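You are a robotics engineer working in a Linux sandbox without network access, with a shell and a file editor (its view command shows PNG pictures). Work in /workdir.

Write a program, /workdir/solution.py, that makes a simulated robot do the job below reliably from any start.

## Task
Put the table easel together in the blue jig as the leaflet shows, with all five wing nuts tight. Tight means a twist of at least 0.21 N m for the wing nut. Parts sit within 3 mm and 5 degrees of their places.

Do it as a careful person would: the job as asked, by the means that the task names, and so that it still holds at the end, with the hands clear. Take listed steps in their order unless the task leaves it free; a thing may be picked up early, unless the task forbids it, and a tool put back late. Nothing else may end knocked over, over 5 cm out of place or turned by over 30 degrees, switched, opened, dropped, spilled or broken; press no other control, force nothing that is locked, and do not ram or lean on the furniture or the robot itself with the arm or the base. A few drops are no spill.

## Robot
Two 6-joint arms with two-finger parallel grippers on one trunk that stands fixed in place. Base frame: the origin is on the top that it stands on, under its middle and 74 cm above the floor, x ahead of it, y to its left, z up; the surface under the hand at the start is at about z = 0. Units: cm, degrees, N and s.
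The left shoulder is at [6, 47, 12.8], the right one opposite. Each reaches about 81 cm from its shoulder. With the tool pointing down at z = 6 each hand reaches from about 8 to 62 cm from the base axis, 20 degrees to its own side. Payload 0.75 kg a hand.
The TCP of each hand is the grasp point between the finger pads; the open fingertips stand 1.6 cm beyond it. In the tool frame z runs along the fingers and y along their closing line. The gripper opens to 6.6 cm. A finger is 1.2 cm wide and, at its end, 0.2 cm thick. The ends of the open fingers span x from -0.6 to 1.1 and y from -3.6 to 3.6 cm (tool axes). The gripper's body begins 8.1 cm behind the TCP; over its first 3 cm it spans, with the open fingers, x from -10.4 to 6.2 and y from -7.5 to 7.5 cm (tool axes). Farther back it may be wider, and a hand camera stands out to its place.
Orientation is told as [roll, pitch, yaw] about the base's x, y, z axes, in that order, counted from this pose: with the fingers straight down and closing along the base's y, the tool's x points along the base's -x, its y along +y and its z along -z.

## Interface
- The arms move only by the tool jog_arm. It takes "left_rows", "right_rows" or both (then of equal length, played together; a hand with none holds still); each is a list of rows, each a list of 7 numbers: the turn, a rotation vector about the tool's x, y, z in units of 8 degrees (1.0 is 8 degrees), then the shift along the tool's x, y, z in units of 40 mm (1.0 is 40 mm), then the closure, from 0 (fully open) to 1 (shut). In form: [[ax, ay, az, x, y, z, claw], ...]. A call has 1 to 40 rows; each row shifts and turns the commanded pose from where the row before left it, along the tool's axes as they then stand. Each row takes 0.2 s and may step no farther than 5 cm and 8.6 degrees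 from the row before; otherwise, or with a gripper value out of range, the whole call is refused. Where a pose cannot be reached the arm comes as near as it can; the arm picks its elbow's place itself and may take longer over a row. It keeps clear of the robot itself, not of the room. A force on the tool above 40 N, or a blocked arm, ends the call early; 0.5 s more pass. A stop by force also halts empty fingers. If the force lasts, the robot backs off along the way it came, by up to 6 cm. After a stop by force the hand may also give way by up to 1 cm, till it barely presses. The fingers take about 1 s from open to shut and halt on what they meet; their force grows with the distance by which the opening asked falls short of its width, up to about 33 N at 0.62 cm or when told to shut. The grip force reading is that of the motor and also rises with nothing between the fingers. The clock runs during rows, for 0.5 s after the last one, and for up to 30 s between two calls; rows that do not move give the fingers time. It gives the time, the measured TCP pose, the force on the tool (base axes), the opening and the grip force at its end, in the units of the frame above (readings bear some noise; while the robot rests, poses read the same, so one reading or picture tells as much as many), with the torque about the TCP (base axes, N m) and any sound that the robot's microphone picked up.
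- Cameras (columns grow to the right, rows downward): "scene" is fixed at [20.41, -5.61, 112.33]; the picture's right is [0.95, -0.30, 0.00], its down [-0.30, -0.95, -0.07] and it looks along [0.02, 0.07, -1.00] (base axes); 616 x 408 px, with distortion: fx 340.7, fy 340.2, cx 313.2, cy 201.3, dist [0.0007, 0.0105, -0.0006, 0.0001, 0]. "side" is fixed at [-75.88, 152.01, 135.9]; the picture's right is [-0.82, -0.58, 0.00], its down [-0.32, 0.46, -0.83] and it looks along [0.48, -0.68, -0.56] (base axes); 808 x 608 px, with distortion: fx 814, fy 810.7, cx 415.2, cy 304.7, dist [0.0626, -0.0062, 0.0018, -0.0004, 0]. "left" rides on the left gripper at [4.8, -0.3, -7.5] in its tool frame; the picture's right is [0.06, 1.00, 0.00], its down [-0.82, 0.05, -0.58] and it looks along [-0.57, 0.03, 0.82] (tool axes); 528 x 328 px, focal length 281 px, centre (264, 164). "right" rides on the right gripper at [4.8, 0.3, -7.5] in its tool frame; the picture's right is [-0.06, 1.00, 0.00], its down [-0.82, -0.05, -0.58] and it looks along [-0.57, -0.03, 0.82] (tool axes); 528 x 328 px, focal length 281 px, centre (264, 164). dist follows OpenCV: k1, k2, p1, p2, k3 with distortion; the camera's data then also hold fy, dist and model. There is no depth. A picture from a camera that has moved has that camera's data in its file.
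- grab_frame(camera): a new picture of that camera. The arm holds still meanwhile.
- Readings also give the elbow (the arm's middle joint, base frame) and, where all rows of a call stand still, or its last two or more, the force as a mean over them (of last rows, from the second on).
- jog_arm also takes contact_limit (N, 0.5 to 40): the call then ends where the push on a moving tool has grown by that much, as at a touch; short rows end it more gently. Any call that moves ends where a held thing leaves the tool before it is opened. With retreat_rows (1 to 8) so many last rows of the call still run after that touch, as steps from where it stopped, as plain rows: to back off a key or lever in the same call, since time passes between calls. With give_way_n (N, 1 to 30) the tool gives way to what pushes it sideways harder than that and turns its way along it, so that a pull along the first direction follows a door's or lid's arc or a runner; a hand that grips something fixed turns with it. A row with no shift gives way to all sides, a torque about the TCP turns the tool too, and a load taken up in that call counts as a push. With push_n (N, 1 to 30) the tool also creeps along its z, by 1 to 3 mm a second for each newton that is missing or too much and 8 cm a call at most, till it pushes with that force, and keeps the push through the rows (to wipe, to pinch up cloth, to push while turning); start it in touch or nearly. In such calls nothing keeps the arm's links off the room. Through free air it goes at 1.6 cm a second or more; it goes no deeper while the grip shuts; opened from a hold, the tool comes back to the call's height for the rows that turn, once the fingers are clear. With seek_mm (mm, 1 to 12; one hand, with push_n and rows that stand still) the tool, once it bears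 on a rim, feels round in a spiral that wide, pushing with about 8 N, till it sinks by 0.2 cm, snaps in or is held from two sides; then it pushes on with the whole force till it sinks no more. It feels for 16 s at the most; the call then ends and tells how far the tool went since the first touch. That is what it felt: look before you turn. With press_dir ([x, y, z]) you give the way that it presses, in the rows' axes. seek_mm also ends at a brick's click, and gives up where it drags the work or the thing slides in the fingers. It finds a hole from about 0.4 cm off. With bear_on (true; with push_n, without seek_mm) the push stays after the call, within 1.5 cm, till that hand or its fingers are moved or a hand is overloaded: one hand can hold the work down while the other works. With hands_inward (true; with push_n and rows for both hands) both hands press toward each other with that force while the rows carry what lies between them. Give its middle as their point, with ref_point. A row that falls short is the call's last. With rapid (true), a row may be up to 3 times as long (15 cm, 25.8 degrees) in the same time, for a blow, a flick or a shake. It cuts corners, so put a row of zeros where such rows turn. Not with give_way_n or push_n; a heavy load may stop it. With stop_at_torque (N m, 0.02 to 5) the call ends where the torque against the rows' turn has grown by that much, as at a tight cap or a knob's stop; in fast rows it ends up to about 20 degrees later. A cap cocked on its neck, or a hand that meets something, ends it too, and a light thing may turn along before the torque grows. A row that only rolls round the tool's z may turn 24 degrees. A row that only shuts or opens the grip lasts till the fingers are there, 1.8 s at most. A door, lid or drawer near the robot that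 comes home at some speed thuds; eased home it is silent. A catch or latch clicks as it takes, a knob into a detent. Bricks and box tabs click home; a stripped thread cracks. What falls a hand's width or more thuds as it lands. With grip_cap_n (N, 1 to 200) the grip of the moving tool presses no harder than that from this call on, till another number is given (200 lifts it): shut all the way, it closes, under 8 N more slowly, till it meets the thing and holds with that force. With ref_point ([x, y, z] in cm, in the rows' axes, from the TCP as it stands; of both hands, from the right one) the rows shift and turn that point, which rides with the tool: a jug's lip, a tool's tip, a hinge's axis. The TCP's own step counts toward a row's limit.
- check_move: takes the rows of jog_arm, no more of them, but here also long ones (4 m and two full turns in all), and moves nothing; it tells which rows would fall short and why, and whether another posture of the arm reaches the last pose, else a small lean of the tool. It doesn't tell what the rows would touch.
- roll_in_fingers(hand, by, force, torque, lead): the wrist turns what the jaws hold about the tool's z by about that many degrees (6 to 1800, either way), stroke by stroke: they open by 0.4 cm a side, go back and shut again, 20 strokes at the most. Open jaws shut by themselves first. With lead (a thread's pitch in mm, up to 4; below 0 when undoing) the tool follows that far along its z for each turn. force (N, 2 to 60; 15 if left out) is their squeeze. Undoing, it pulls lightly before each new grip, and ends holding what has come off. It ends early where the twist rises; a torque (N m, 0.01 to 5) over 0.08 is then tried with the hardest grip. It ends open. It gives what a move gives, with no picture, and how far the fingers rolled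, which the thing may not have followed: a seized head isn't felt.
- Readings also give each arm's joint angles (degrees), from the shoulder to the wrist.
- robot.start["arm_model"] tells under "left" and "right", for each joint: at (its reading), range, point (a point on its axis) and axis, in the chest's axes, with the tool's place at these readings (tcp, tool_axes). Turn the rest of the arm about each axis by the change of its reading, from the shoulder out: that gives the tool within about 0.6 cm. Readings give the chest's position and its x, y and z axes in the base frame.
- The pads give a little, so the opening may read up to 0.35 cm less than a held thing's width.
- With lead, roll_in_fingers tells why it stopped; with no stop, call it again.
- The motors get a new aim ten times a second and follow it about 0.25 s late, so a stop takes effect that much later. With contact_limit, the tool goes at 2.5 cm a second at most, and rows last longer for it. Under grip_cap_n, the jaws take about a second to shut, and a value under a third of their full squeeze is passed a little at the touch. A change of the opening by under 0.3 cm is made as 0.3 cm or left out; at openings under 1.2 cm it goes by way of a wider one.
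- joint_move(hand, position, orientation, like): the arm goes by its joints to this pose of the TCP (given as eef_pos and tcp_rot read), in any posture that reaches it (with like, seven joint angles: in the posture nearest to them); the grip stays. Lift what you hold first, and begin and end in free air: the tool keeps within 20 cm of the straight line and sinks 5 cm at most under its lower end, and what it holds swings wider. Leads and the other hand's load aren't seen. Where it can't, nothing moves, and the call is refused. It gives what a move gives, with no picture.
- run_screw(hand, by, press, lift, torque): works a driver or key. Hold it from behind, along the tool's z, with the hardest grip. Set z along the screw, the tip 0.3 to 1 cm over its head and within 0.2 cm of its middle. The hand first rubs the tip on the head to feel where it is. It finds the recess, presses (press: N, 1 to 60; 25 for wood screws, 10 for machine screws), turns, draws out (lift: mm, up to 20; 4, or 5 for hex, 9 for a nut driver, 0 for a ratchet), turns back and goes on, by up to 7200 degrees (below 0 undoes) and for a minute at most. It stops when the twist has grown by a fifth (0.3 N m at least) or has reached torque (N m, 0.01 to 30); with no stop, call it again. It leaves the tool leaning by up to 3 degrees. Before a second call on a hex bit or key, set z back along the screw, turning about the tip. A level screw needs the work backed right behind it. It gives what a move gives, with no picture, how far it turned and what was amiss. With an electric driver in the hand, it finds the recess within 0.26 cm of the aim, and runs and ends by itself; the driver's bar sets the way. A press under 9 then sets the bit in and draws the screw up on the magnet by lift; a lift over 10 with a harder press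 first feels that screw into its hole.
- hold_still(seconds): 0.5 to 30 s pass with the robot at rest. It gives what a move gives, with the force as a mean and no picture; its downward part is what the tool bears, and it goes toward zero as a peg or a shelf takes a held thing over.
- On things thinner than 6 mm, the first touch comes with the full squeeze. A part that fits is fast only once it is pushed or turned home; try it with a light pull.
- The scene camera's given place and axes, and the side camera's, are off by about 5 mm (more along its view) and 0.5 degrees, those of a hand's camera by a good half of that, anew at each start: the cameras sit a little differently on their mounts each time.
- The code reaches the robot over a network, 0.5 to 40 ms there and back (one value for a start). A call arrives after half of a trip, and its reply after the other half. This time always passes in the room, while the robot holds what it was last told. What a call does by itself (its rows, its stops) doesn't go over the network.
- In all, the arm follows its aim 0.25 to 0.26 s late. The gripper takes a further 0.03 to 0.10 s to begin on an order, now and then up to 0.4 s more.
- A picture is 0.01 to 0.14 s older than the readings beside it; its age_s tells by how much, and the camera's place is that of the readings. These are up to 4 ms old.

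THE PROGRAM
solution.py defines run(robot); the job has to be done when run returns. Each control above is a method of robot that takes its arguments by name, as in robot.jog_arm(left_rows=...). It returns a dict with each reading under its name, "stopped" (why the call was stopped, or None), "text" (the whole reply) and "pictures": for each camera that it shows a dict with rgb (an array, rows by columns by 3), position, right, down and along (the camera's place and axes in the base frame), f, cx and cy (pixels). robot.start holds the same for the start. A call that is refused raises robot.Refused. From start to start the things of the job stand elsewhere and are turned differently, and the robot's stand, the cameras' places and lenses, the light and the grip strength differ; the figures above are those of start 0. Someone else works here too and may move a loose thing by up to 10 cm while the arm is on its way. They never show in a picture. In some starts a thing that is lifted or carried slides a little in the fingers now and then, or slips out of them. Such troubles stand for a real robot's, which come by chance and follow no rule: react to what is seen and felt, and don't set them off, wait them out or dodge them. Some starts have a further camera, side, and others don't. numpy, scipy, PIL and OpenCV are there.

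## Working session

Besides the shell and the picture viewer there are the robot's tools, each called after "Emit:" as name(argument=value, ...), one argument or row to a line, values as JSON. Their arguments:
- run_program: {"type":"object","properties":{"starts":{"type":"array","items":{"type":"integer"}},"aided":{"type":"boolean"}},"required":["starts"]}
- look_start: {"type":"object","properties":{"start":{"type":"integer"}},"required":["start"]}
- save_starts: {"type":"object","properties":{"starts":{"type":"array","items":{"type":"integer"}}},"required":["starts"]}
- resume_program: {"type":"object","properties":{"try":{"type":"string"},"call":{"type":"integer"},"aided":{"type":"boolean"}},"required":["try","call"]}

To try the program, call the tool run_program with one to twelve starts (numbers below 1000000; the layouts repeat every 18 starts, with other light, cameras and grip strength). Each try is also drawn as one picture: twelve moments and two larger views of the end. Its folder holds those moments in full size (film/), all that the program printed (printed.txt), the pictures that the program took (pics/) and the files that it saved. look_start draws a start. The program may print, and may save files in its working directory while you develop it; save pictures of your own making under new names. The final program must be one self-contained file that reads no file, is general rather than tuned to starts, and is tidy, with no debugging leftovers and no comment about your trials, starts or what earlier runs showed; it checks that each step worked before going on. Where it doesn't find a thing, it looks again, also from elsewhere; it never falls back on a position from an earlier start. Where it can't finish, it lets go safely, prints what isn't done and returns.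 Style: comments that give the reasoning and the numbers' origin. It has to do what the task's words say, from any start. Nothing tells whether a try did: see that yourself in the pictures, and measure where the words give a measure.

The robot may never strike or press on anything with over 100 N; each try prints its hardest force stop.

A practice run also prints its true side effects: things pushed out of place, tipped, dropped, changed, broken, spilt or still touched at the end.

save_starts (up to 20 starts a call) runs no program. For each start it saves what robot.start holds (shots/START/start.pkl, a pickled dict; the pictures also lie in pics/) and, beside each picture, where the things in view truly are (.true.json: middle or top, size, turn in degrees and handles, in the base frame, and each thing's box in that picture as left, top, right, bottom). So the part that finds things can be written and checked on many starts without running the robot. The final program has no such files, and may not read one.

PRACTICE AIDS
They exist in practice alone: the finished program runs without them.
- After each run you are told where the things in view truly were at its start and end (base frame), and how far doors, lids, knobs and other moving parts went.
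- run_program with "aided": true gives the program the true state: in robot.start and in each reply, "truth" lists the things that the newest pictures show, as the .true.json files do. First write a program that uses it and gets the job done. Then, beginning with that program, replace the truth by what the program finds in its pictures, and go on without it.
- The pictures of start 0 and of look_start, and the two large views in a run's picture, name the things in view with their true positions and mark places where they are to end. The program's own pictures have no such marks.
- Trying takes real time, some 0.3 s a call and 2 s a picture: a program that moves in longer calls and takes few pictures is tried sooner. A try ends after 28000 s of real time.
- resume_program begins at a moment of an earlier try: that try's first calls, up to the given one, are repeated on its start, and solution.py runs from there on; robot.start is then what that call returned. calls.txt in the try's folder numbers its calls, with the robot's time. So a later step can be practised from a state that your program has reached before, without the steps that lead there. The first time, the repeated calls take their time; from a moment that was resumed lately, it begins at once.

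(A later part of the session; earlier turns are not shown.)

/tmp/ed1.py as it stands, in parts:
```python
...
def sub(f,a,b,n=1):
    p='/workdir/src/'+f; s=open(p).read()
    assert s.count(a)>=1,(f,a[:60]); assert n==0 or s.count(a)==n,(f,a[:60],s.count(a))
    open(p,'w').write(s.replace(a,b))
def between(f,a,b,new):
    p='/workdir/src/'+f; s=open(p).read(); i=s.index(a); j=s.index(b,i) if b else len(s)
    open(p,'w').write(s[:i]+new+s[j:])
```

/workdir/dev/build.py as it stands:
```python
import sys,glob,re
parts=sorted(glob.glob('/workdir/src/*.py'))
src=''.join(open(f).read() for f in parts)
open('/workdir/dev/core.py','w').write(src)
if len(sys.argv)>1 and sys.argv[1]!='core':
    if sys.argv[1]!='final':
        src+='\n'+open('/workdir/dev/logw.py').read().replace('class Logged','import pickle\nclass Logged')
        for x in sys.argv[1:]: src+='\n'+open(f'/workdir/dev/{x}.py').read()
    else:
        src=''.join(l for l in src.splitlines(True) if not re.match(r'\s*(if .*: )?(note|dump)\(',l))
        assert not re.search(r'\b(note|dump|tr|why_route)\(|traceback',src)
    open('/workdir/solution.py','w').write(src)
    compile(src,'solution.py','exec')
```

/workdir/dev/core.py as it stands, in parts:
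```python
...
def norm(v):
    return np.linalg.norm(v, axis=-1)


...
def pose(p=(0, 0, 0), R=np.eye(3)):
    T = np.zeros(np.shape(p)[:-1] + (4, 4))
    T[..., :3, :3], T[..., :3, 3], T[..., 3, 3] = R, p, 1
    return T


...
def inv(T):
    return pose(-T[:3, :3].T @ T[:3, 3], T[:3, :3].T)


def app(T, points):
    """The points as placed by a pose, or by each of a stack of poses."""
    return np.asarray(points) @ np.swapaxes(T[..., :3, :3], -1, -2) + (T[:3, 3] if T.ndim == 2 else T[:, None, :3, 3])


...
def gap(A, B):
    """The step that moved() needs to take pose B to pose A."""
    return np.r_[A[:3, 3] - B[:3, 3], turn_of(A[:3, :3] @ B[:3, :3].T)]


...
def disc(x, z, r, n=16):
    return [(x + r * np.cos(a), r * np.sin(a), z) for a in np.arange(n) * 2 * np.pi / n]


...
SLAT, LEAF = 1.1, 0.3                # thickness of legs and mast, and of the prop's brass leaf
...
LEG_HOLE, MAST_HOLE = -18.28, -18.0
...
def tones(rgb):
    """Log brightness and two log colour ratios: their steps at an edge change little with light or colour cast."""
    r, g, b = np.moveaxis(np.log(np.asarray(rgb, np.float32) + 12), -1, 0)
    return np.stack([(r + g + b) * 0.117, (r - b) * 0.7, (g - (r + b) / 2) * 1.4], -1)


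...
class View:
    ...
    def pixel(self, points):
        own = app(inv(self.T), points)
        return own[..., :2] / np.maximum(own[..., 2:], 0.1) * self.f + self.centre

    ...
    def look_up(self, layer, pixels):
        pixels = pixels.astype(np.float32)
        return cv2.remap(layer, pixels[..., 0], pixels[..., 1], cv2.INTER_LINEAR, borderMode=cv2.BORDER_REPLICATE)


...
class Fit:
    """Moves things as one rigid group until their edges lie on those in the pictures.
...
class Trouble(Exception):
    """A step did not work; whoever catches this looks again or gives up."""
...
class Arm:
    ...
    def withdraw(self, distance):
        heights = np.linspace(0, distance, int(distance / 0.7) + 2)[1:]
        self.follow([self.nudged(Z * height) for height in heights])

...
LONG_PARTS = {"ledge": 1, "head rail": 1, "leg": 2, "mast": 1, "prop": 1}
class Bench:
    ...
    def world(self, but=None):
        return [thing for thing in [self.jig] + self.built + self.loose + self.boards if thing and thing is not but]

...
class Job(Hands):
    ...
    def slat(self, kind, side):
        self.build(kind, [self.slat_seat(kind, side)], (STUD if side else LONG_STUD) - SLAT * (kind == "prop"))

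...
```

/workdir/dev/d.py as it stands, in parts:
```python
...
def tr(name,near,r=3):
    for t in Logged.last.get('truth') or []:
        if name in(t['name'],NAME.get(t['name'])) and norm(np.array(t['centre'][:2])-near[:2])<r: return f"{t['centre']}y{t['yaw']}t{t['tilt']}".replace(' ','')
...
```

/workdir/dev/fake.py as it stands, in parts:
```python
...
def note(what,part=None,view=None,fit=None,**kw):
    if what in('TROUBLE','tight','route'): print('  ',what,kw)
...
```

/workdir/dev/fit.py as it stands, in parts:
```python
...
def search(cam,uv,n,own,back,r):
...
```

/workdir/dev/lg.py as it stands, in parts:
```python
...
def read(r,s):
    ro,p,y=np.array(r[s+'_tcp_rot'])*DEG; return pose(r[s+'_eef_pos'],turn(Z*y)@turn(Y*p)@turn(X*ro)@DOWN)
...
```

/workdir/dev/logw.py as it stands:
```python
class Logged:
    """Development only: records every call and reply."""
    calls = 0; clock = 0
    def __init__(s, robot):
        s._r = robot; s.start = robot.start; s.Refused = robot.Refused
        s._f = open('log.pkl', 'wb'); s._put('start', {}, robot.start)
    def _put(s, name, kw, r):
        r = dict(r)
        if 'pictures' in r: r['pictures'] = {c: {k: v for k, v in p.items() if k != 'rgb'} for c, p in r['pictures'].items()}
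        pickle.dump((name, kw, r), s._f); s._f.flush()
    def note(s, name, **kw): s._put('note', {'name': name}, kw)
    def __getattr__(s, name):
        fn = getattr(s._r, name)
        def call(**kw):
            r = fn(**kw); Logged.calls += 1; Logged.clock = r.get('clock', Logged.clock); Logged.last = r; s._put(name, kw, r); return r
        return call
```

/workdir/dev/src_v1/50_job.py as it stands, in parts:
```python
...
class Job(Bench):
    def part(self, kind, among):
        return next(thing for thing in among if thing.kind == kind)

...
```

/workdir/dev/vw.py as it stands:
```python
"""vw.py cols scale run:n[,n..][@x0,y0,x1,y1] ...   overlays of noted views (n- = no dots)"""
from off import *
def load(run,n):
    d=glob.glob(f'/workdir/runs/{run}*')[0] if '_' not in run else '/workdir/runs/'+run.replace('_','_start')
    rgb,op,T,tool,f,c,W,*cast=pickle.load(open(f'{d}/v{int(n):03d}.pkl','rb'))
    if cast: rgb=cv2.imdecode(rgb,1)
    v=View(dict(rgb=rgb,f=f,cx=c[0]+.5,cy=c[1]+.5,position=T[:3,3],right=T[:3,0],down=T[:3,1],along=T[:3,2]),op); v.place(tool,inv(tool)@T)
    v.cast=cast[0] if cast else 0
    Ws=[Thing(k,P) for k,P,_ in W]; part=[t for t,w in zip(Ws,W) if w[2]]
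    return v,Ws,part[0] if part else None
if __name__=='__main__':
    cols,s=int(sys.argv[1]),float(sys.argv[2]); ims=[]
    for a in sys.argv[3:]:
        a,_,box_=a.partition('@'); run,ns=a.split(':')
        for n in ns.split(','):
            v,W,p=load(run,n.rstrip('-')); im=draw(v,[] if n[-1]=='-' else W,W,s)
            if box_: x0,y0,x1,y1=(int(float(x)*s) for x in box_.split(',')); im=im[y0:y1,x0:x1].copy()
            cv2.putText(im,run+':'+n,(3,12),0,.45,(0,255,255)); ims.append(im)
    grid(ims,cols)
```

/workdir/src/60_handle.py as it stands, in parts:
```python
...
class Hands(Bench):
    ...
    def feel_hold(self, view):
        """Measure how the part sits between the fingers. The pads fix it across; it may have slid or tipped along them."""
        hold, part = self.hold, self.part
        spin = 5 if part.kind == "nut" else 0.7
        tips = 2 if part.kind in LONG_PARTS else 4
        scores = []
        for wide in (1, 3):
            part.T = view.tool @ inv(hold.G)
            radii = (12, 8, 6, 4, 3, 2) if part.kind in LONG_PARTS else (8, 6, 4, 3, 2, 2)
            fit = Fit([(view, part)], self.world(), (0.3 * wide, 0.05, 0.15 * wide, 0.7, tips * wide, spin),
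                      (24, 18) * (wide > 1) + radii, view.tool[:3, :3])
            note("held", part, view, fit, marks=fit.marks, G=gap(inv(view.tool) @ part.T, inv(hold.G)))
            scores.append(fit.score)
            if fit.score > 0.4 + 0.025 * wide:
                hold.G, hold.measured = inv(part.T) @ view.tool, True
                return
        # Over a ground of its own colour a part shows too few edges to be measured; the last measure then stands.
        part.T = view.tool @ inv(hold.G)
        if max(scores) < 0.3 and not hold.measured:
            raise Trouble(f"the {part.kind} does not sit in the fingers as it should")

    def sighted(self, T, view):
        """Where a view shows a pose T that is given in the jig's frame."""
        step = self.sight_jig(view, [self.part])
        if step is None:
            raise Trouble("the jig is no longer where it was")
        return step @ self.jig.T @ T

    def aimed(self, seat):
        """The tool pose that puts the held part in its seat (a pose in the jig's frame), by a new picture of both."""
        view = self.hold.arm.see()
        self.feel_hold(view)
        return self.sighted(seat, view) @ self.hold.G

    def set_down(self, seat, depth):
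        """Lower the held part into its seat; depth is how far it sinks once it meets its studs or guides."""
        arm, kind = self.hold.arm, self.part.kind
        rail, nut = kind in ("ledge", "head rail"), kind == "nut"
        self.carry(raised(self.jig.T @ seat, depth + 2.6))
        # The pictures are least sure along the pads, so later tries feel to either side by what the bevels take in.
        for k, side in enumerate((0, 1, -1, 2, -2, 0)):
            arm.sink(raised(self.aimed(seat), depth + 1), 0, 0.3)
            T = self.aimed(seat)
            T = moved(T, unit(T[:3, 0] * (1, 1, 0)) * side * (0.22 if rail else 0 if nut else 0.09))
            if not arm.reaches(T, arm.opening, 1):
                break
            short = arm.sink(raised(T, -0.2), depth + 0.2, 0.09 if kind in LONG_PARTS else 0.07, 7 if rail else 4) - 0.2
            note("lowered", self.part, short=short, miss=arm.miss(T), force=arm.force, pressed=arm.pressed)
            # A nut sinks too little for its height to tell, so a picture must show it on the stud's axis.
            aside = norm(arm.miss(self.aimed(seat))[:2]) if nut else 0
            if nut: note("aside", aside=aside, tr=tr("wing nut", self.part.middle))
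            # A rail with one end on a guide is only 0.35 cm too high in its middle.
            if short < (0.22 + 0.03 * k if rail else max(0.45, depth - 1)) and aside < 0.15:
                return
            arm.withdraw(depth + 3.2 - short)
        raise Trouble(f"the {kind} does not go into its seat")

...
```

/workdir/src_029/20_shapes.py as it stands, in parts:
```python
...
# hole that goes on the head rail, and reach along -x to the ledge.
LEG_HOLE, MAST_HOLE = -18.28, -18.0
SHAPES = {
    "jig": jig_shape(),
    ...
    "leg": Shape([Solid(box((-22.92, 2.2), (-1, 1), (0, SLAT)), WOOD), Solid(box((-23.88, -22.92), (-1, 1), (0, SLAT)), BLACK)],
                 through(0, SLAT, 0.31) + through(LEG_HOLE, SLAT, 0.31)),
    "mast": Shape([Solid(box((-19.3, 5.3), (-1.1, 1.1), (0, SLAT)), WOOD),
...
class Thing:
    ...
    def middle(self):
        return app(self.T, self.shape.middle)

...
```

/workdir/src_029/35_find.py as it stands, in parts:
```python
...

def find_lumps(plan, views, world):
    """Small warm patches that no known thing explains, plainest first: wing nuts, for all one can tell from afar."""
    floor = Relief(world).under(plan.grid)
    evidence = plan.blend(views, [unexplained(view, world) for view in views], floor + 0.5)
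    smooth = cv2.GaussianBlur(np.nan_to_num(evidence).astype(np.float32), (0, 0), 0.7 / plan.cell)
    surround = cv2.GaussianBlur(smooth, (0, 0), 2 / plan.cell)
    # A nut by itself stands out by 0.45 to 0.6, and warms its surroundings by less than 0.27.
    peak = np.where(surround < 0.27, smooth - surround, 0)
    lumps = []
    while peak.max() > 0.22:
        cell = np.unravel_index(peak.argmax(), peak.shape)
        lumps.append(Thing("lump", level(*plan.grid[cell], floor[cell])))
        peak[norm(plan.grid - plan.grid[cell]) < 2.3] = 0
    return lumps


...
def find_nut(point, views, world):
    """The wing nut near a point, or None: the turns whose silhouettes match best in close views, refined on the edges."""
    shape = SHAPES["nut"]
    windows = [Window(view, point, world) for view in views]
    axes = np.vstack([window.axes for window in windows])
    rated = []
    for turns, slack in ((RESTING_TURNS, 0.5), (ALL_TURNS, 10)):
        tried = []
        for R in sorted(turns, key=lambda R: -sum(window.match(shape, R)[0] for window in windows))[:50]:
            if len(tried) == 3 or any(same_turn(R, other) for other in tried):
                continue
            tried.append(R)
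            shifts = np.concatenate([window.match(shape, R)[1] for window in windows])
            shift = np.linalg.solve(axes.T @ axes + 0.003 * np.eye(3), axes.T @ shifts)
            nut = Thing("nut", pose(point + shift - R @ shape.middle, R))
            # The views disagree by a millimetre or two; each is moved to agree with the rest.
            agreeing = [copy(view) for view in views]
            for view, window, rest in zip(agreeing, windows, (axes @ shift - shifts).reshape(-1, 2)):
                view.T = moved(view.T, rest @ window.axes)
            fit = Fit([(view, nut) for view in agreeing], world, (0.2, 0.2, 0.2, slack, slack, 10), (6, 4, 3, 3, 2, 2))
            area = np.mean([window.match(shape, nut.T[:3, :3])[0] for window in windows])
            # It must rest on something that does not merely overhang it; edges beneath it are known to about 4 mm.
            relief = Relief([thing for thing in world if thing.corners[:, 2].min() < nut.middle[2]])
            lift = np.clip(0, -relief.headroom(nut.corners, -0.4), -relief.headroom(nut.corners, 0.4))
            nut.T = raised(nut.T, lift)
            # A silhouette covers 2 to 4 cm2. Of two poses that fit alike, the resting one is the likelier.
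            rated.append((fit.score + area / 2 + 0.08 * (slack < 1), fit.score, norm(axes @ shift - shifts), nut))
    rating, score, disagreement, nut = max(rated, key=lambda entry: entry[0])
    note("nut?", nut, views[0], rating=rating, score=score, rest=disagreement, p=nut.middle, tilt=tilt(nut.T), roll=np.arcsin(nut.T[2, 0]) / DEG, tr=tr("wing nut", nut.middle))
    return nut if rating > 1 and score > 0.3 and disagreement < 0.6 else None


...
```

View /workdir/v/a.png

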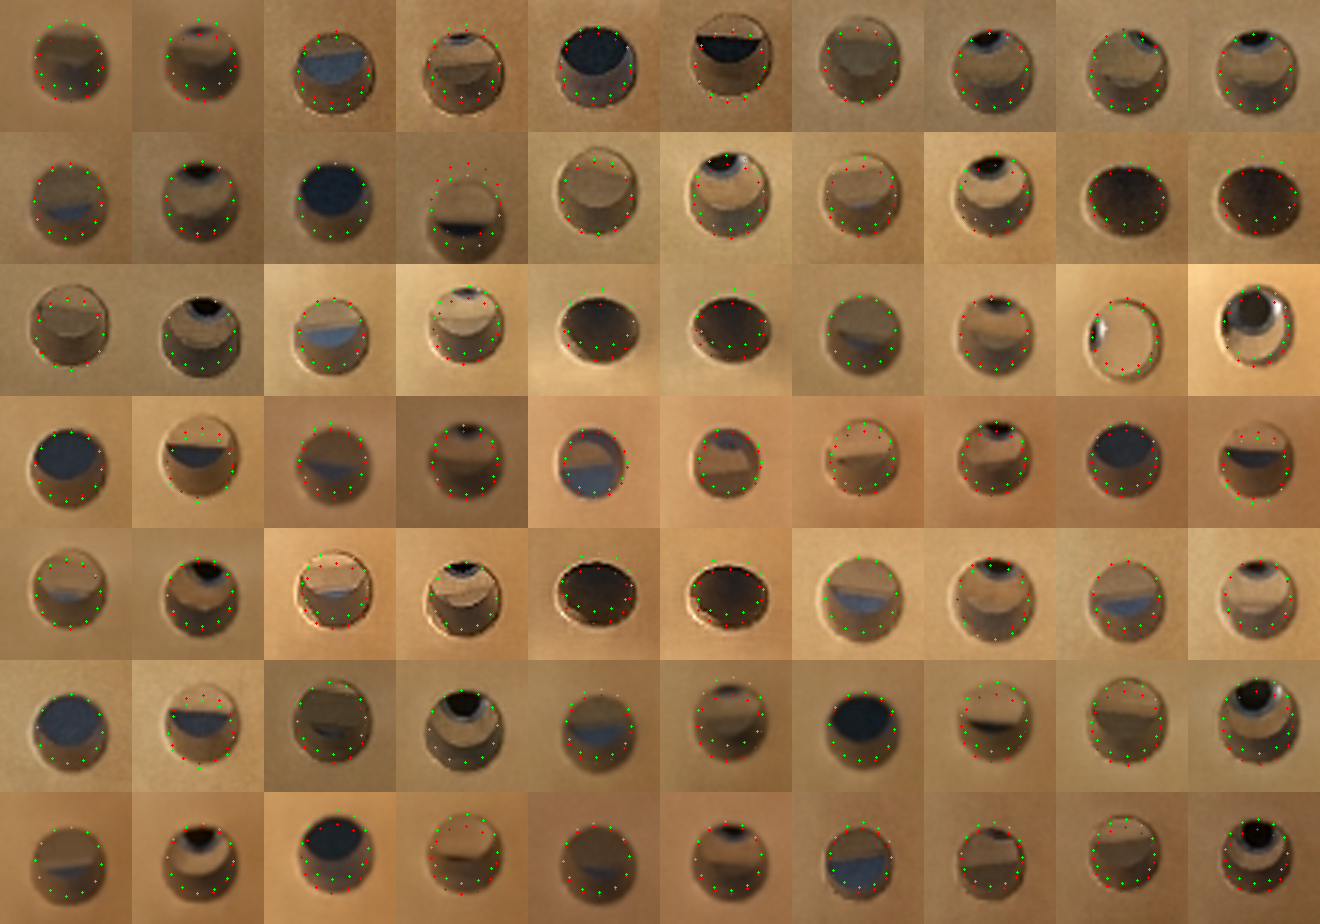

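```bash
cd /workdir && cat > dev/t45.py <<'EOF'
from vw import *
import re
from PIL import Image
def ring(view,part,x,z,rs,dys=(0,)):
    a=np.arange(36)*2*np.pi/36; rim=np.c_[np.cos(a),np.sin(a),0*a]; best=(-1,)
    dx=np.arange(-0.5,0.51,0.02)
    for r in rs:
      for dy in dys:
        P=lambda rad: view.pixel(app(part.T,((x,dy,z)+rim*rad+dx[:,None,None]*X).reshape(-1,3))).reshape(len(dx),-1,2)
        s=view.look_up(view.tones[...,0],P(r+0.02))-view.look_up(view.tones[...,0],P(r-0.02))
        sc=(np.sign(s)*np.sqrt(np.minimum(abs(s),0.05))).mean(1)
        best=max(best,(sc.max(),dx[sc.argmax()],dy,r))
    return best
tiles=[]; R=[]
for f in sorted(glob.glob('/workdir/runs/029_start*/notes.txt')):
    run='029_'+f.split('start')[1].split('/')[0]; row=[]
    for l in open(f):
        m=re.search(r'held (leg|mast) (\S+) #(\d+)',l)
        if m:
            v,w,p=load(run,int(m[3])); x=LEG_HOLE if p.kind=='leg' else MAST_HOLE
            s,d,dy,r=ring(v,p,x,SLAT,np.arange(.28,.4,.01),(-.04,-.02,0,.02,.04)); G=inv(p.T)@v.tool; R.append((p.kind,r))
            row.append('%s %.2f/%.2f(%.2f r%.2f)'%(m[1][0],G[0,3]-x,G[0,3]-x-d,s,r))
            c=v.pixel(app(p.T,(x,0,SLAT))); x0,y0=(c-22).astype(int).clip(0); im=cv2.resize(v.rgb[y0:y0+44,x0:x0+44],(132,132),interpolation=cv2.INTER_CUBIC).copy()
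            for q in v.pixel(app(p.T,np.array(disc(x+d,SLAT,r,12))+Y*dy)): cv2.circle(im,tuple(((q-(x0,y0)+.5)*3).astype(int)),1,(0,255,0),-1)
            tiles.append(im)
        elif re.search('lowered (leg|mast)',l): row.append('['+re.search(r'short=(\S+) miss=([^,]+)',l).expand(r'\1 \2')+']\n   ')
    print(run,' '.join(row))
for k in('leg','mast'): print(k,np.median([r for a,r in R if a==k]))
tiles=tiles[:70]; tiles+=[tiles[0]*0]*(-len(tiles)%10)
Image.fromarray(np.vstack([np.hstack(tiles[k:k+10]) for k in range(0,len(tiles),10)])).save('/workdir/v/a.png')
EOF
cd dev && python t45.py
```

```text
029_180 l 2.77/2.81(0.22 r0.36) l 2.79/2.83(0.22 r0.35) [0.04 -0.09]
    l 2.99/2.93(0.22 r0.37) l 3.00/2.94(0.22 r0.37) [-0.03 0.01]
    m 2.93/2.95(0.22 r0.37) m 2.83/2.95(0.22 r0.37) [-0.01 -0.02]
   
029_181 l 2.78/2.84(0.22 r0.36) l 2.88/2.84(0.22 r0.37) [1.92 -0.04]
    l 2.89/2.83(0.22 r0.37) l 2.88/2.84(0.22 r0.37) [0.01 -0.03]
    l 2.75/2.69(0.22 r0.36) l 2.72/2.72(0.22 r0.36) [0.06 0.06]
    m 2.76/2.72(0.22 r0.34) m 2.93/2.75(0.21 r0.36) [1.21 -0.03]
   
029_182 l 2.83/2.89(0.22 r0.38) l 2.85/2.91(0.22 r0.37) [0.00 -0.18]
    l 2.69/2.77(0.20 r0.36) l 2.68/2.74(0.22 r0.36) [0.02 -0.07]
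    m 2.36/2.34(0.22 r0.33) m 2.36/2.34(0.22 r0.33) [0.06 -0.04]
   
029_183 l 2.85/2.91(0.22 r0.37) l 2.96/2.92(0.22 r0.37) [-0.03 -0.01]
    l 2.68/2.62(0.22 r0.37) l 2.57/2.61(0.22 r0.38) [0.01 -0.01]
    m 2.11/2.13(0.22 r0.36) m 2.11/2.13(0.22 r0.36) [-0.04 -0.04]
   
029_184 l 2.88/2.82(0.22 r0.37) l 2.88/2.84(0.22 r0.37) [0.04 -0.07]
    l 3.11/3.05(0.22 r0.37) l 3.00/3.04(0.22 r0.36) [0.01 -0.04]
    m 2.70/2.64(0.22 r0.35) m 2.60/2.68(0.22 r0.35) [0.09 -0.05]
   
029_185 l 2.82/2.76(0.22 r0.34) l 2.75/2.79(0.22 r0.36) [0.01 -0.05]
    l 2.92/2.94(0.22 r0.33) l 2.90/2.90(0.22 r0.35) [1.61 -0.07]
    l 2.72/2.78(0.21 r0.37) l 2.74/2.80(0.22 r0.36) [-0.02 0.01]
    m 2.80/2.82(0.22 r0.36) m 2.79/2.85(0.20 r0.36) [0.04 0.02]
   
029_187 l 2.75/2.81(0.22 r0.37) l 2.85/2.81(0.22 r0.38) [0.05 0.00]
    l 2.76/2.84(0.19 r0.36) l 2.84/2.80(0.22 r0.37) [-0.03 -0.02]
    m 2.40/2.40(0.22 r0.33) m 2.41/2.39(0.22 r0.33) [0.03 -0.06]
   
029_189 l 2.89/2.85(0.22 r0.36) l 2.89/2.85(0.22 r0.36) [0.10 -0.01]
    l 2.78/2.74(0.22 r0.36) l 2.76/2.74(0.22 r0.36) [0.02 -0.05]
    m 2.74/2.68(0.22 r0.34) m 2.65/2.71(0.21 r0.36) [0.05 -0.01]
   
029_190 l 2.89/2.95(0.22 r0.36) l 2.98/2.94(0.22 r0.38) [-0.02 -0.04]
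    l 2.94/2.88(0.22 r0.37) l 2.84/2.90(0.22 r0.36) [0.05 -0.05]
    m 2.96/2.92(0.22 r0.34) m 2.89/2.95(0.20 r0.37) [0.08 -0.04]
   
029_193 l 2.94/3.00(0.22 r0.37) l 2.95/3.01(0.22 r0.37) [0.01 -0.11]
    l 2.85/2.81(0.22 r0.36) l 2.82/2.80(0.22 r0.36) [-0.00 -0.05]
    m 2.73/2.77(0.22 r0.36) m 2.71/2.77(0.21 r0.37) [0.07 -0.06]
   
029_194 l 2.97/2.91(0.22 r0.38) l 2.97/2.93(0.22 r0.36) [0.06 -0.08]
    l 2.93/2.87(0.22 r0.35) l 2.93/2.89(0.22 r0.35) [1.75 -0.09]
    l 2.76/2.82(0.21 r0.38) l 2.78/2.82(0.22 r0.36) [-0.02 -0.06]
    m 2.79/2.81(0.22 r0.36) m 2.78/2.84(0.21 r0.36) [0.05 -0.12]
   
029_195 l 2.92/2.86(0.22 r0.37) l 2.81/2.85(0.22 r0.37) [0.03 -0.04]
    l 2.89/2.83(0.22 r0.35) l 2.77/2.83(0.21 r0.37) [-0.02 -0.01]
    m 2.83/2.81(0.22 r0.34) m 2.81/2.85(0.21 r0.37) [0.01 -0.05]
   
leg 0.3650000000000001
mast 0.3600000000000001
```

```bash
cd /workdir && cat > /tmp/e.py <<'EOF'
exec(open('/tmp/ed1.py').read())
sub('20_shapes.py','LEG_HOLE, MAST_HOLE = -18.28, -18.0\n','LEG_HOLE, MAST_HOLE, BORE = -18.28, -18.0, 0.35\n')
sub('20_shapes.py','SLAT, 0.31)','SLAT, BORE)',0)
sub('35_find.py','def find_lumps(','''def find_hole(view, slat):
    """How far along a leg or the mast the hole at its foot lies from where it is thought to be.

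    What shows through the hole would mislead single edge points, so its whole rim has to be darker inside."""
    rim, shifts = np.array(disc(0, 0, 1, 36)), np.arange(-0.8, 0.8, 0.02)
    middles = (LEG_HOLE if slat.kind == "leg" else MAST_HOLE, 0, SLAT) + shifts[:, None, None] * X
    inner, outer = (view.look_up(view.tones[..., 0], view.pixel(app(slat.T, middles + rim * r))) for r in (BORE - 0.02, BORE + 0.04))
    darker = np.tanh((outer - inner) / 0.04).mean(1)
    return shifts[darker.argmax()] * (darker.max() > 0.5)


def find_lumps(''')
between('60_handle.py','''        scores = []
        for wide in (1, 3):''','    def sighted(self','''        rated = []
        for wide in (1, 3):
            part.T = view.tool @ inv(hold.G)
            radii = (12, 8, 6, 4, 3, 2) if part.kind in LONG_PARTS else (8, 6, 4, 3, 2, 2)
            fit = Fit([(view, part)], self.world(), (0.3 * wide, 0.05, 0.15 * wide, 0.7, tips * wide, spin),
                      (24, 18) * (wide > 1) + radii, view.tool[:3, :3])
            note("held", part, view, fit, marks=fit.marks, G=gap(inv(view.tool) @ part.T, inv(hold.G)))
            rated.append((fit.score - 0.025 * wide, part.T))
            if fit.score > (0.7 if part.kind in LONG_PARTS else 0.43):
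                break
        rating, part.T = max(rated, key=lambda entry: entry[0])
        # Over a ground of its own colour a part shows too few edges to be measured; the last measure then stands.
        if rating > 0.4:
            shift = find_hole(view, part) if part.kind in ("leg", "mast") else 0
            hold.G, hold.measured = pose(-X * shift) @ inv(part.T) @ view.tool, True
        part.T = view.tool @ inv(hold.G)
        if rating < 0.25 and not hold.measured:
            raise Trouble(f"the {part.kind} does not sit in the fingers as it should")

''')
between('60_handle.py','''            # A nut sinks too little for its height''','''            arm.withdraw(depth + 3.2 - short)''','''            # A rail with one end on a guide is only 0.35 cm too high in its middle.
            if short < (0.22 + 0.03 * k if rail else 0.5) and self.is_home(seat):
                return
''')
sub('60_handle.py','''    def set_down(self''','''    def is_home(self, seat):
        """Check by a picture what the hand's height cannot tell: a nut may stand beside its stud, a slat's far end on top of one."""
        if self.part.kind not in ("nut", "leg", "mast"):
            return True
        off = (self.aimed(seat) @ inv(self.hold.G) - self.part.T)[:3, 3]
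        note("home?", self.part, off=off, tr=tr(self.part.kind, self.part.middle))
        return norm(off[:2]) < 0.15 if self.part.kind == "nut" else norm(off) < 1.1

    def set_down(self''')
EOF
python /tmp/e.py && python dev/build.py core && cat > dev/t46.py <<'EOF'
from vw import *
import re
for f in sorted(glob.glob('/workdir/runs/029_start*/notes.txt')):
    run='029_'+f.split('start')[1].split('/')[0]; row=[]
    for l in open(f):
        m=re.search(r'held (leg|mast) (\S+) #(\d+)',l)
        if m:
            v,w,p=load(run,int(m[3])); x=LEG_HOLE if p.kind=='leg' else MAST_HOLE
            G=inv(p.T)@v.tool; row.append('%.2f'%(G[0,3]-x-find_hole(v,p)))
            if m[2]<'0.7':
                T=p.T; F=Fit([(v,p)],w,(.9,.05,.45,.7,6,.7),(24,18,12,8,6,4,3,2),v.tool[:3,:3]); row.append('(%s->%.2f %s)'%(m[2],F.score,np.round(gap(p.T,T)*[1,1,1,57,57,57],2)))
    print(run,' '.join(row))
EOF
cd dev && python t46.py; grep -n "nut\|TROUBLE" ../runs/029_start180/notes.txt | grep -v "stroke\|held\|aside\|lowered" | sed -n '14,50p' | cut -c1-220
```

```text
029_180 2.81 2.83 2.93 2.96 2.93 2.95
029_181 2.84 2.86 2.85 2.86 2.71 2.72 2.74 2.77
029_182 2.91 2.93 2.77 2.76 2.36 2.36
029_183 2.93 2.92 2.64 2.63 2.15 2.15
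029_184 2.84 2.84 3.05 3.06 2.66 2.68
029_185 2.78 2.79 2.92 (0.48/65->0.50 [ 0.13  0.    0.56 -0.55 -3.34  0.16]) 2.90 (0.49/55->0.57 [ 0.09  0.02  0.3  -0.32 -2.01  0.18]) 2.80 2.82 2.84 2.85
029_187 2.81 2.81 2.84 2.82 2.44 2.43
029_189 2.85 2.85 2.72 2.74 2.70 2.71
029_190 2.95 2.96 2.90 2.90 2.94 2.97
029_193 3.02 3.03 2.81 2.80 2.77 (0.48/75->0.89 [-0.13  0.04 -0.74 -0.09  2.66  0.15]) 2.79
029_194 2.93 2.93 2.89 (0.51/65->0.98 [ 0.04  0.13  2.07 -1.3  -7.13  0.46]) 2.89 (0.56/57->0.94 [ 0.09  0.13  1.72 -1.02 -5.68  0.46]) 2.84 2.84 2.83 2.84
029_195 2.88 2.87 2.83 2.85 2.85 2.87
138:[836|1180s] nut? nut #130 rating=2.31 score=0.83 rest=0.01 p=47.16,-34.72,1.53 tilt=124.68 roll=10.58 tr=[46.4,-34.8,1.5]y21.0t124
139:[836|1180s] shift nut arm=right cost=0.82 at=0.24,-0.85,0.21 lean=0.00 then=0.00 rest=124.68 to=40.00,-32.00,1.94 w=3.15 open=4.95
140:[838|1187s] hover nut 0.67/69 #132 area=3.89 moved=-0.03,-0.08,0.00
141:[856|1204s] gripped nut short=0.23 opening=1.20 miss=-0.05,-0.04,-0.26,-0.09,0.28,-0.07 pressed=0.25 F=2.50
142:[866|1222s] laid nut short=0.73 pressed=0.27 opening=1.16 F=9.40
143:[872|1233s] nut? nut #133 rating=2.42 score=0.73 rest=0.03 p=41.02,-30.67,1.61 tilt=114.99 roll=-0.04 tr=[40.3,-30.7,1.6]y-139.0t115
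144:[872|1233s] shift nut arm=right cost=2.29 at=-0.00,1.37,1.47 lean=30.00 then=52.99 rest=32.00 to=38.00,-32.00,2.18 w=3.20 open=5.00
145:[874|1241s] hover nut 0.80/69 #135 area=4.04 moved=0.01,-0.12,0.00
146:[892|1258s] gripped nut short=0.14 opening=3.12 miss=-0.00,-0.08,-0.15,0.13,0.22,-0.62 pressed=0.39 F=5.00
147:[904|1278s] laid nut short=0.09 pressed=0.00 opening=3.12 F=5.30
148:[910|1291s] nut? nut #136 rating=2.36 score=0.74 rest=0.12 p=38.04,-31.52,1.96 tilt=0.03 roll=0.02 tr=[37.3,-31.6,2.0]y-1.0t0
149:[910|1291s] plan nut arm=right cost=0.00 at=0.10,0.00,1.67 lean=0.03 then=0.00 rest=0.00 to=40.24,-7.65,7.58 w=1.36 open=3.16
150:[912|1299s] hover nut 0.71/63 #138 area=2.17 moved=0.05,-0.04,-0.00
151:[929|1315s] gripped nut short=0.09 opening=1.24 miss=-0.12,-0.03,-0.10,-0.30,-0.09,0.10 pressed=0.29 F=5.30
162:[995|1450s] measured nut #143 score=0.77 gap=-0.01,-0.01,0.04,-0.27,0.47,137.72 second=#142 tr=[39.6,-7.5,7.0]y-42.0t0
164:[999|1460s] nut? nut #144 rating=2.56 score=0.77 rest=0.00 p=17.90,-38.28,0.53 tilt=115.01 roll=0.01 tr=[17.2,-38.3,0.5]y-91.0t115
165:[999|1460s] shift nut arm=right cost=9.62 at=0.08,2.25,0.43 lean=12.00 then=12.00 rest=115.01 to=30.00,-30.00,1.61 w=3.11 open=4.91
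166:[1001|1468s] hover nut 0.93/69 #146 area=3.90 moved=-0.05,0.02,-0.00
167:[1024|1490s] gripped nut short=-0.10 opening=0.00 miss=-0.03,0.07,0.04,-0.38,0.27,-0.03 pressed=0.18 F=8.30
168:[1024|1490s] TROUBLE step=the middle nut why=the fingers did not close on the nut
170:[1036|1516s] nut? nut #147 rating=2.23 score=0.57 rest=0.04 p=17.72,-38.61,0.64 tilt=98.27 roll=13.73 tr=[17.0,-38.6,0.6]y-85.0t98
171:[1036|1516s] shift nut arm=right cost=9.63 at=0.64,2.05,1.27 lean=22.00 then=22.00 rest=98.27 to=30.00,-30.00,1.71 w=3.05 open=4.85
172:[1038|1524s] hover nut 0.67/69 #149 area=3.77 moved=-0.00,-0.01,-0.00
173:[1061|1546s] gripped nut short=-0.08 opening=0.00 miss=0.05,0.09,0.14,-0.41,0.10,0.00 pressed=0.16 F=5.10
174:[1061|1546s] TROUBLE step=the middle nut why=the fingers did not close on the nut
176:[1073|1573s] nut? nut #150 rating=2.54 score=0.73 rest=0.06 p=17.74,-38.78,0.53 tilt=115.01 roll=0.03 tr=[17.0,-38.8,0.5]y-86.0t115
177:[1073|1573s] shift nut arm=right cost=9.63 at=0.15,2.25,0.43 lean=12.00 then=12.00 rest=115.01 to=30.00,-30.00,1.60 w=2.99 open=4.79
178:[1075|1583s] hover nut 0.90/68 #152 area=4.01 moved=-0.07,-0.02,-0.00
179:[1100|1607s] gripped nut short=-0.09 opening=0.00 miss=-0.58,-0.06,0.08,0.04,0.43,0.23 pressed=0.12 F=11.70
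180:[1100|1607s] TROUBLE step=the middle nut why=the fingers did not close on the nut
182:[1112|1634s] nut? nut #153 rating=2.54 score=0.73 rest=0.00 p=17.70,-38.85,0.53 tilt=115.00 roll=0.01 tr=[17.0,-38.9,0.5]y-87.0t115
183:[1112|1634s] shift nut arm=right cost=9.63 at=0.34,2.21,0.73 lean=32.00 then=32.00 rest=115.00 to=30.00,-30.00,1.60 w=2.98 open=4.78
184:[1114|1641s] hover nut 0.78/69 #155 area=3.96 moved=-0.01,-0.01,-0.00
185:[1139|1665s] gripped nut short=-0.05 opening=0.00 miss=-0.34,-0.19,0.05,0.10,0.21,0.55 pressed=0.13 F=4.00
186:[1139|1665s] TROUBLE step=the middle nut why=the fingers did not close on the nut
188:[1151|1692s] nut? nut #156 rating=2.53 score=0.71 rest=0.05 p=17.67,-38.85,0.53 tilt=115.01 roll=0.03 tr=[17.0,-38.9,0.5]y-88.0t115
189:[1151|1692s] shift nut arm=right cost=10.63 at=0.19,2.26,0.58 lean=22.00 then=22.00 rest=115.01 to=30.00,-30.00,1.60 w=3.08 open=4.88
```

```bash
cd /workdir && grep -n "held leg\|gripped leg" runs/029_start185/notes.txt | cut -c1-150; python dev/vw.py 2 1.2 029_185:39,40 029_180:144,146; python - <<'EOF'
import pickle
for n in (0,5,10,14):
    import json,glob
    T={}
    for f in glob.glob(f'/workdir/shots/{n}/pics/000_*.true.json'):
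        for t in json.load(open(f))['things']:
            if t['name'] in('wing nut','rail board'): T[t['name'],tuple(t['centre'])]=(t['yaw'],t['tilt'])
    print(n,T)
EOF
```

```text
41:[227|293s] gripped leg short=0.02 opening=1.89 miss=0.05,0.00,0.05,0.32,0.05,0.31 pressed=0.00 F=6.40
45:[262|339s] gripped leg short=0.02 opening=1.91 miss=0.03,0.05,0.23,0.17,-0.11,-0.25 pressed=0.03 F=5.70
46:[265|344s] held leg 0.81/62 #34 marks=0.40 G=0.03,-0.12,-0.15,-0.04,-0.24,0.46
47:[276|354s] held leg 0.79/56 #35 marks=0.40 G=-0.08,0.00,-0.09,0.00,-0.29,-0.02
53:[328|408s] gripped leg short=-0.06 opening=1.89 miss=0.04,-0.02,0.07,0.13,0.09,-0.02 pressed=0.00 F=1.30
54:[331|414s] held leg 0.48/65 #39 marks=0.50 G=0.07,-0.11,-0.28,-0.03,-1.67,0.37
55:[343|424s] held leg 0.49/55 #40 marks=0.50 G=-0.04,-0.02,-0.14,-0.01,-0.94,0.05
57:[358|438s] held leg 0.83/54 #41 marks=0.40 G=-0.16,0.13,-0.07,0.08,0.49,-0.41
58:[369|447s] held leg 0.85/53 #42 marks=0.40 G=0.02,0.01,-0.05,-0.00,0.07,-0.05
0 {('wing nut', (17.5, -38.3, 0.5)): (-100.0, 115), ('wing nut', (26.6, -46.2, 0.9)): (-134.0, 74), ('wing nut', (40.6, -26.4, 1.6)): (7.0, 115), ('wing nut', (32.8, -46.0, 1.0)): (153.0, 64), ('wing nut', (46.3, -34.8, 1.6)): (20.0, 123), ('rail board', (33.0, -34.1, 1.0)): (-90.0, 0)}
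5 {('wing nut', (13.4, -36.3, 0.5)): (-159.0, 115), ('wing nut', (35.5, -42.9, 1.6)): (62.0, 115), ('wing nut', (25.7, -39.1, 1.6)): (-174.0, 115), ('wing nut', (44.8, -43.9, 1.6)): (-50.0, 115), ('wing nut', (24.0, -43.9, 1.6)): (-118.0, 115), ('rail board', (32.1, -34.2, 1.0)): (-94.0, 0)}
10 {('wing nut', (12.8, -34.5, 0.9)): (74.0, 0), ('wing nut', (24.4, -48.7, 1.6)): (167.0, 115), ('wing nut', (39.7, -39.7, 1.6)): (-151.0, 115), ('wing nut', (33.2, -41.7, 1.6)): (166.0, 115), ('wing nut', (19.3, -31.8, 1.6)): (-107.0, 115), ('rail board', (28.0, -39.1, 1.0)): (-90.0, 0)}
14 {('wing nut', (10.1, -31.9, 0.5)): (-41.0, 115), ('wing nut', (18.5, -46.9, 1.6)): (44.0, 115), ('wing nut', (39.3, -49.7, 1.6)): (-69.0, 118), ('wing nut', (24.1, -48.3, 1.6)): (-128.0, 115), ('wing nut', (17.4, -25.8, 0.9)): (5.0, 0), ('rail board', (28.0, -39.1, 1.0)): (-90.0, 0)}
```

View /workdir/v/a.png

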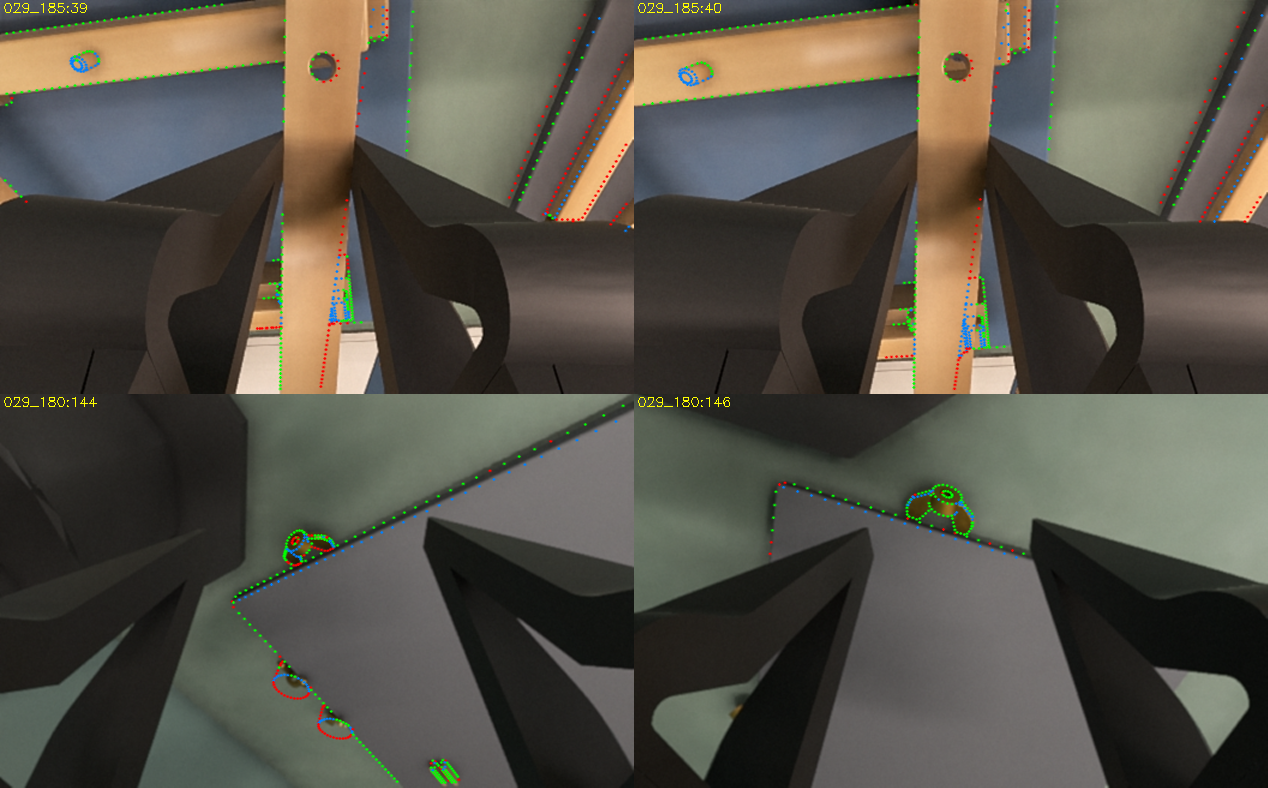

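```bash
cd /workdir && for f in runs/02[5-9]_start*/notes.txt; do awk -v f=$f '/\] shift nut/{split($6,a,"="); if(a[2]>4.5){print f, prev; print "   ",$0; n=3; next}} n>0{ if($0~/gripped|TROUBLE|laid/) print "      ",substr($0,1,120); n--} /nut\?/{prev=$0}' $f; done | grep -v 029_start180 | cut -c1-230 | sed 's/runs.//; s/.notes.txt//' | awk '/start/{c++} c<16' | head -70; cat dev/dry.py
```

```text
"""offline planning check with true layouts"""
import os,sys,json,pickle,time
os.environ['OMP_NUM_THREADS']='1'; os.chdir('/tmp')
exec(open('/workdir/dev/core.py').read()); exec(open('/workdir/dev/logw.py').read()); exec(open('/workdir/dev/d.py').read())
cv2.setNumThreads(1)
OUT=[]
def note(what,part=None,view=None,fit=None,**kw):
    if what=='plan': OUT.append(f"{part.kind[:3]}:{kw['arm'][0]}{kw['cost']:.1f}/{kw['lean']:.0f}")
    elif what=='shift': OUT.append(f"({kw['arm'][0]}{kw['cost']:.1f} w{kw['w']:.1f} {kw['lean']:.0f}>{kw['then']:.0f} r{kw['rest']:.0f}@{kw['to'][0]:.0f},{kw['to'][1]:.0f})")
    elif what=='route': OUT.append(f"!{kw['faults']}{kw['why']}")
def make(n):
    class Rb: start=pickle.load(open(f'/workdir/shots/{n}/start.pkl','rb'))
    b=Job(Rb); T=layout_truth(n)
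    j=[t for t in T if t['name']=='easel jig'][0]; b.jig=Thing('jig',level(*j['centre'][:2],0)); b.room.jig=b.jig.T[:2,3]
    th=true_things(T,b.jig.T); b.boards=[t for t in th if 'board' in t.kind]; b.loose=[t for t in th if 'board' not in t.kind]
    for t in b.loose:
        if t.kind=='washer': t.T=level(*t.T[:3,3],heading((bd:=[x for x in b.boards if x.kind=='rail board'][0]).T[:3,0])); bd.T=moved(bd.T,(t.middle-app(bd.T,STAND))*(1,1,0))
        if t.kind=='nut': t.T=raised(t.T,-Relief(b.boards).headroom(t.corners))
    return b
def one(n):
    b=make(n); t0=time.time(); OUT.clear()
    def locate(kind,avoid):
        P=[t for t in b.loose if t.kind==kind]
        if not P: raise KeyError(kind)
        return min(P,key=lambda t:norm(t.middle-b.jig.middle)+100*sum(norm(t.middle-p)<2 for p in avoid))
    for a in b.arms:
        def follow(aims,a=a): a.aim=a.read=aims[-1]
        a.follow=follow
    def pick(part,hold):
        a=b.use(hold.arm); a.gape=hold.opening; a.travel(raised(part.T@hold.G,4.5),CARRY+3); b.forget(part); b.hold=hold; a.gape=0
    def lay(goal):
        b.carry(raised(goal,2)); p=b.part; p.T=goal; b.loose.append(p)
        if tilt(goal)<45: p.T=level(*p.T[:2,3],p.corners[:,2].min(),heading(p.T[:3,0]))
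        elif p.kind=='nut':
            z=p.corners[:,2].min(); p.T=level(*p.T[:3,3],heading(p.T[:3,0]))@pose(R=turn(X*115*DEG*np.sign(goal[2,1]))); p.T=raised(p.T,z-p.corners[:,2].min())
    def inspect(arm,kind,seat): b.part.T=b.jig.T@seat; b.built.append(b.part)
    b.locate=locate; b.pick=pick; b.lay=lay; b.examine=lambda p:p; b.locate_washer=lambda:b.part; b.set_down=lambda s,d:b.carry(raised(b.jig.T@s,d+2.6)); b.let_go=lambda l:None; b.inspect=inspect; b.screw=lambda a,t:0
    for name,step,*args in b.steps()[4:]:
        try: step(*args)
        except (Trouble,KeyError) as e:
            OUT.append(f'<<{e}>>')
            if b.part in b.loose: OUT.append(str(b.part.middle.round(1))+f't{tilt(b.part.T):.0f}'); b.forget(b.part)
    return f'{n} '+' '.join(OUT)+f' {time.time()-t0:.0f}s'
if __name__=='__main__':
    from multiprocessing import Pool
    for s in Pool(2).imap(one,[int(x) for x in sys.argv[1:]] or range(18)): print(s,flush=True)
```

```bash
cd /workdir && python - <<'EOF'
import glob,re
for f in sorted(glob.glob('runs/02[3-9]_start*/notes.txt')):
    L=open(f).read().splitlines()
    for k,l in enumerate(L):
        m=re.search(r'\] shift nut arm=\w+ cost=([\d.]+).*lean=([\d.]+).* w=([\d.]+)',l)
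        if m and float(m[1])>4 and '029_start180' not in f:
            t=re.search(r'tr=(\S+)',L[k-1]); nxt=[re.sub(r'^\S+ ','',x)[:40] for x in L[k+1:k+4] if re.search('gripped|TROUBLE|laid',x)]
            print(f.split('/')[1],t and t[1],m[1],m[2],m[3],nxt)
EOF
```

```text
027_start0 None 7.18 15.00 2.58 ['TROUBLE step=the middle nut why=the nut ']
027_start0 None 7.68 0.00 2.12 ['TROUBLE step=the middle nut why=the nut ']
027_start11 None 4.70 15.00 2.16 ["TROUBLE step=the head rail's right nut w"]
027_start11 None 4.21 15.00 1.36 ['TROUBLE step=the middle nut why=the nut ']
027_start11 None 4.86 15.00 2.89 ["TROUBLE step=the ledge's left nut why=th"]
027_start11 None 8.93 15.00 2.99 ["TROUBLE step=the ledge's left nut why=th"]
027_start11 None 4.19 30.00 3.18 ["TROUBLE step=the head rail's left nut wh"]
027_start11 None 5.19 30.00 3.19 ["TROUBLE step=the head rail's left nut wh"]
027_start14 None 9.13 0.00 2.59 ["TROUBLE step=the head rail's left nut wh"]
027_start14 None 4.78 15.00 3.02 ["TROUBLE step=the head rail's left nut wh"]
029_start184 [43.3,-45.3,1.4]y68.0t139 4.36 0.00 2.77 ['gripped nut short=-0.00 opening=2.76 mis', 'laid nut short=0.19 pressed=0.27 opening']
029_start185 [13.4,-36.3,0.5]y-159.0t115 7.46 12.00 2.67 ['gripped nut short=-0.14 opening=1.06 mis', 'laid nut short=0.04 pressed=0.00 opening']
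029_start190 [12.8,-34.5,0.9]y74.0t0 4.26 15.00 0.24 ['gripped nut short=-0.11 opening=0.19 mis', 'laid nut short=0.13 pressed=0.20 opening']
029_start194 [18.4,-46.9,1.6]y45.0t115 7.49 12.00 2.81 ['gripped nut short=0.01 opening=0.98 miss', 'laid nut short=0.23 pressed=0.22 opening']
029_start195 [41.0,-31.8,2.0]y-3.0t0 7.96 0.00 1.36 ['gripped nut short=-0.05 opening=1.26 mis', 'laid nut short=0.07 pressed=0.17 opening']
```

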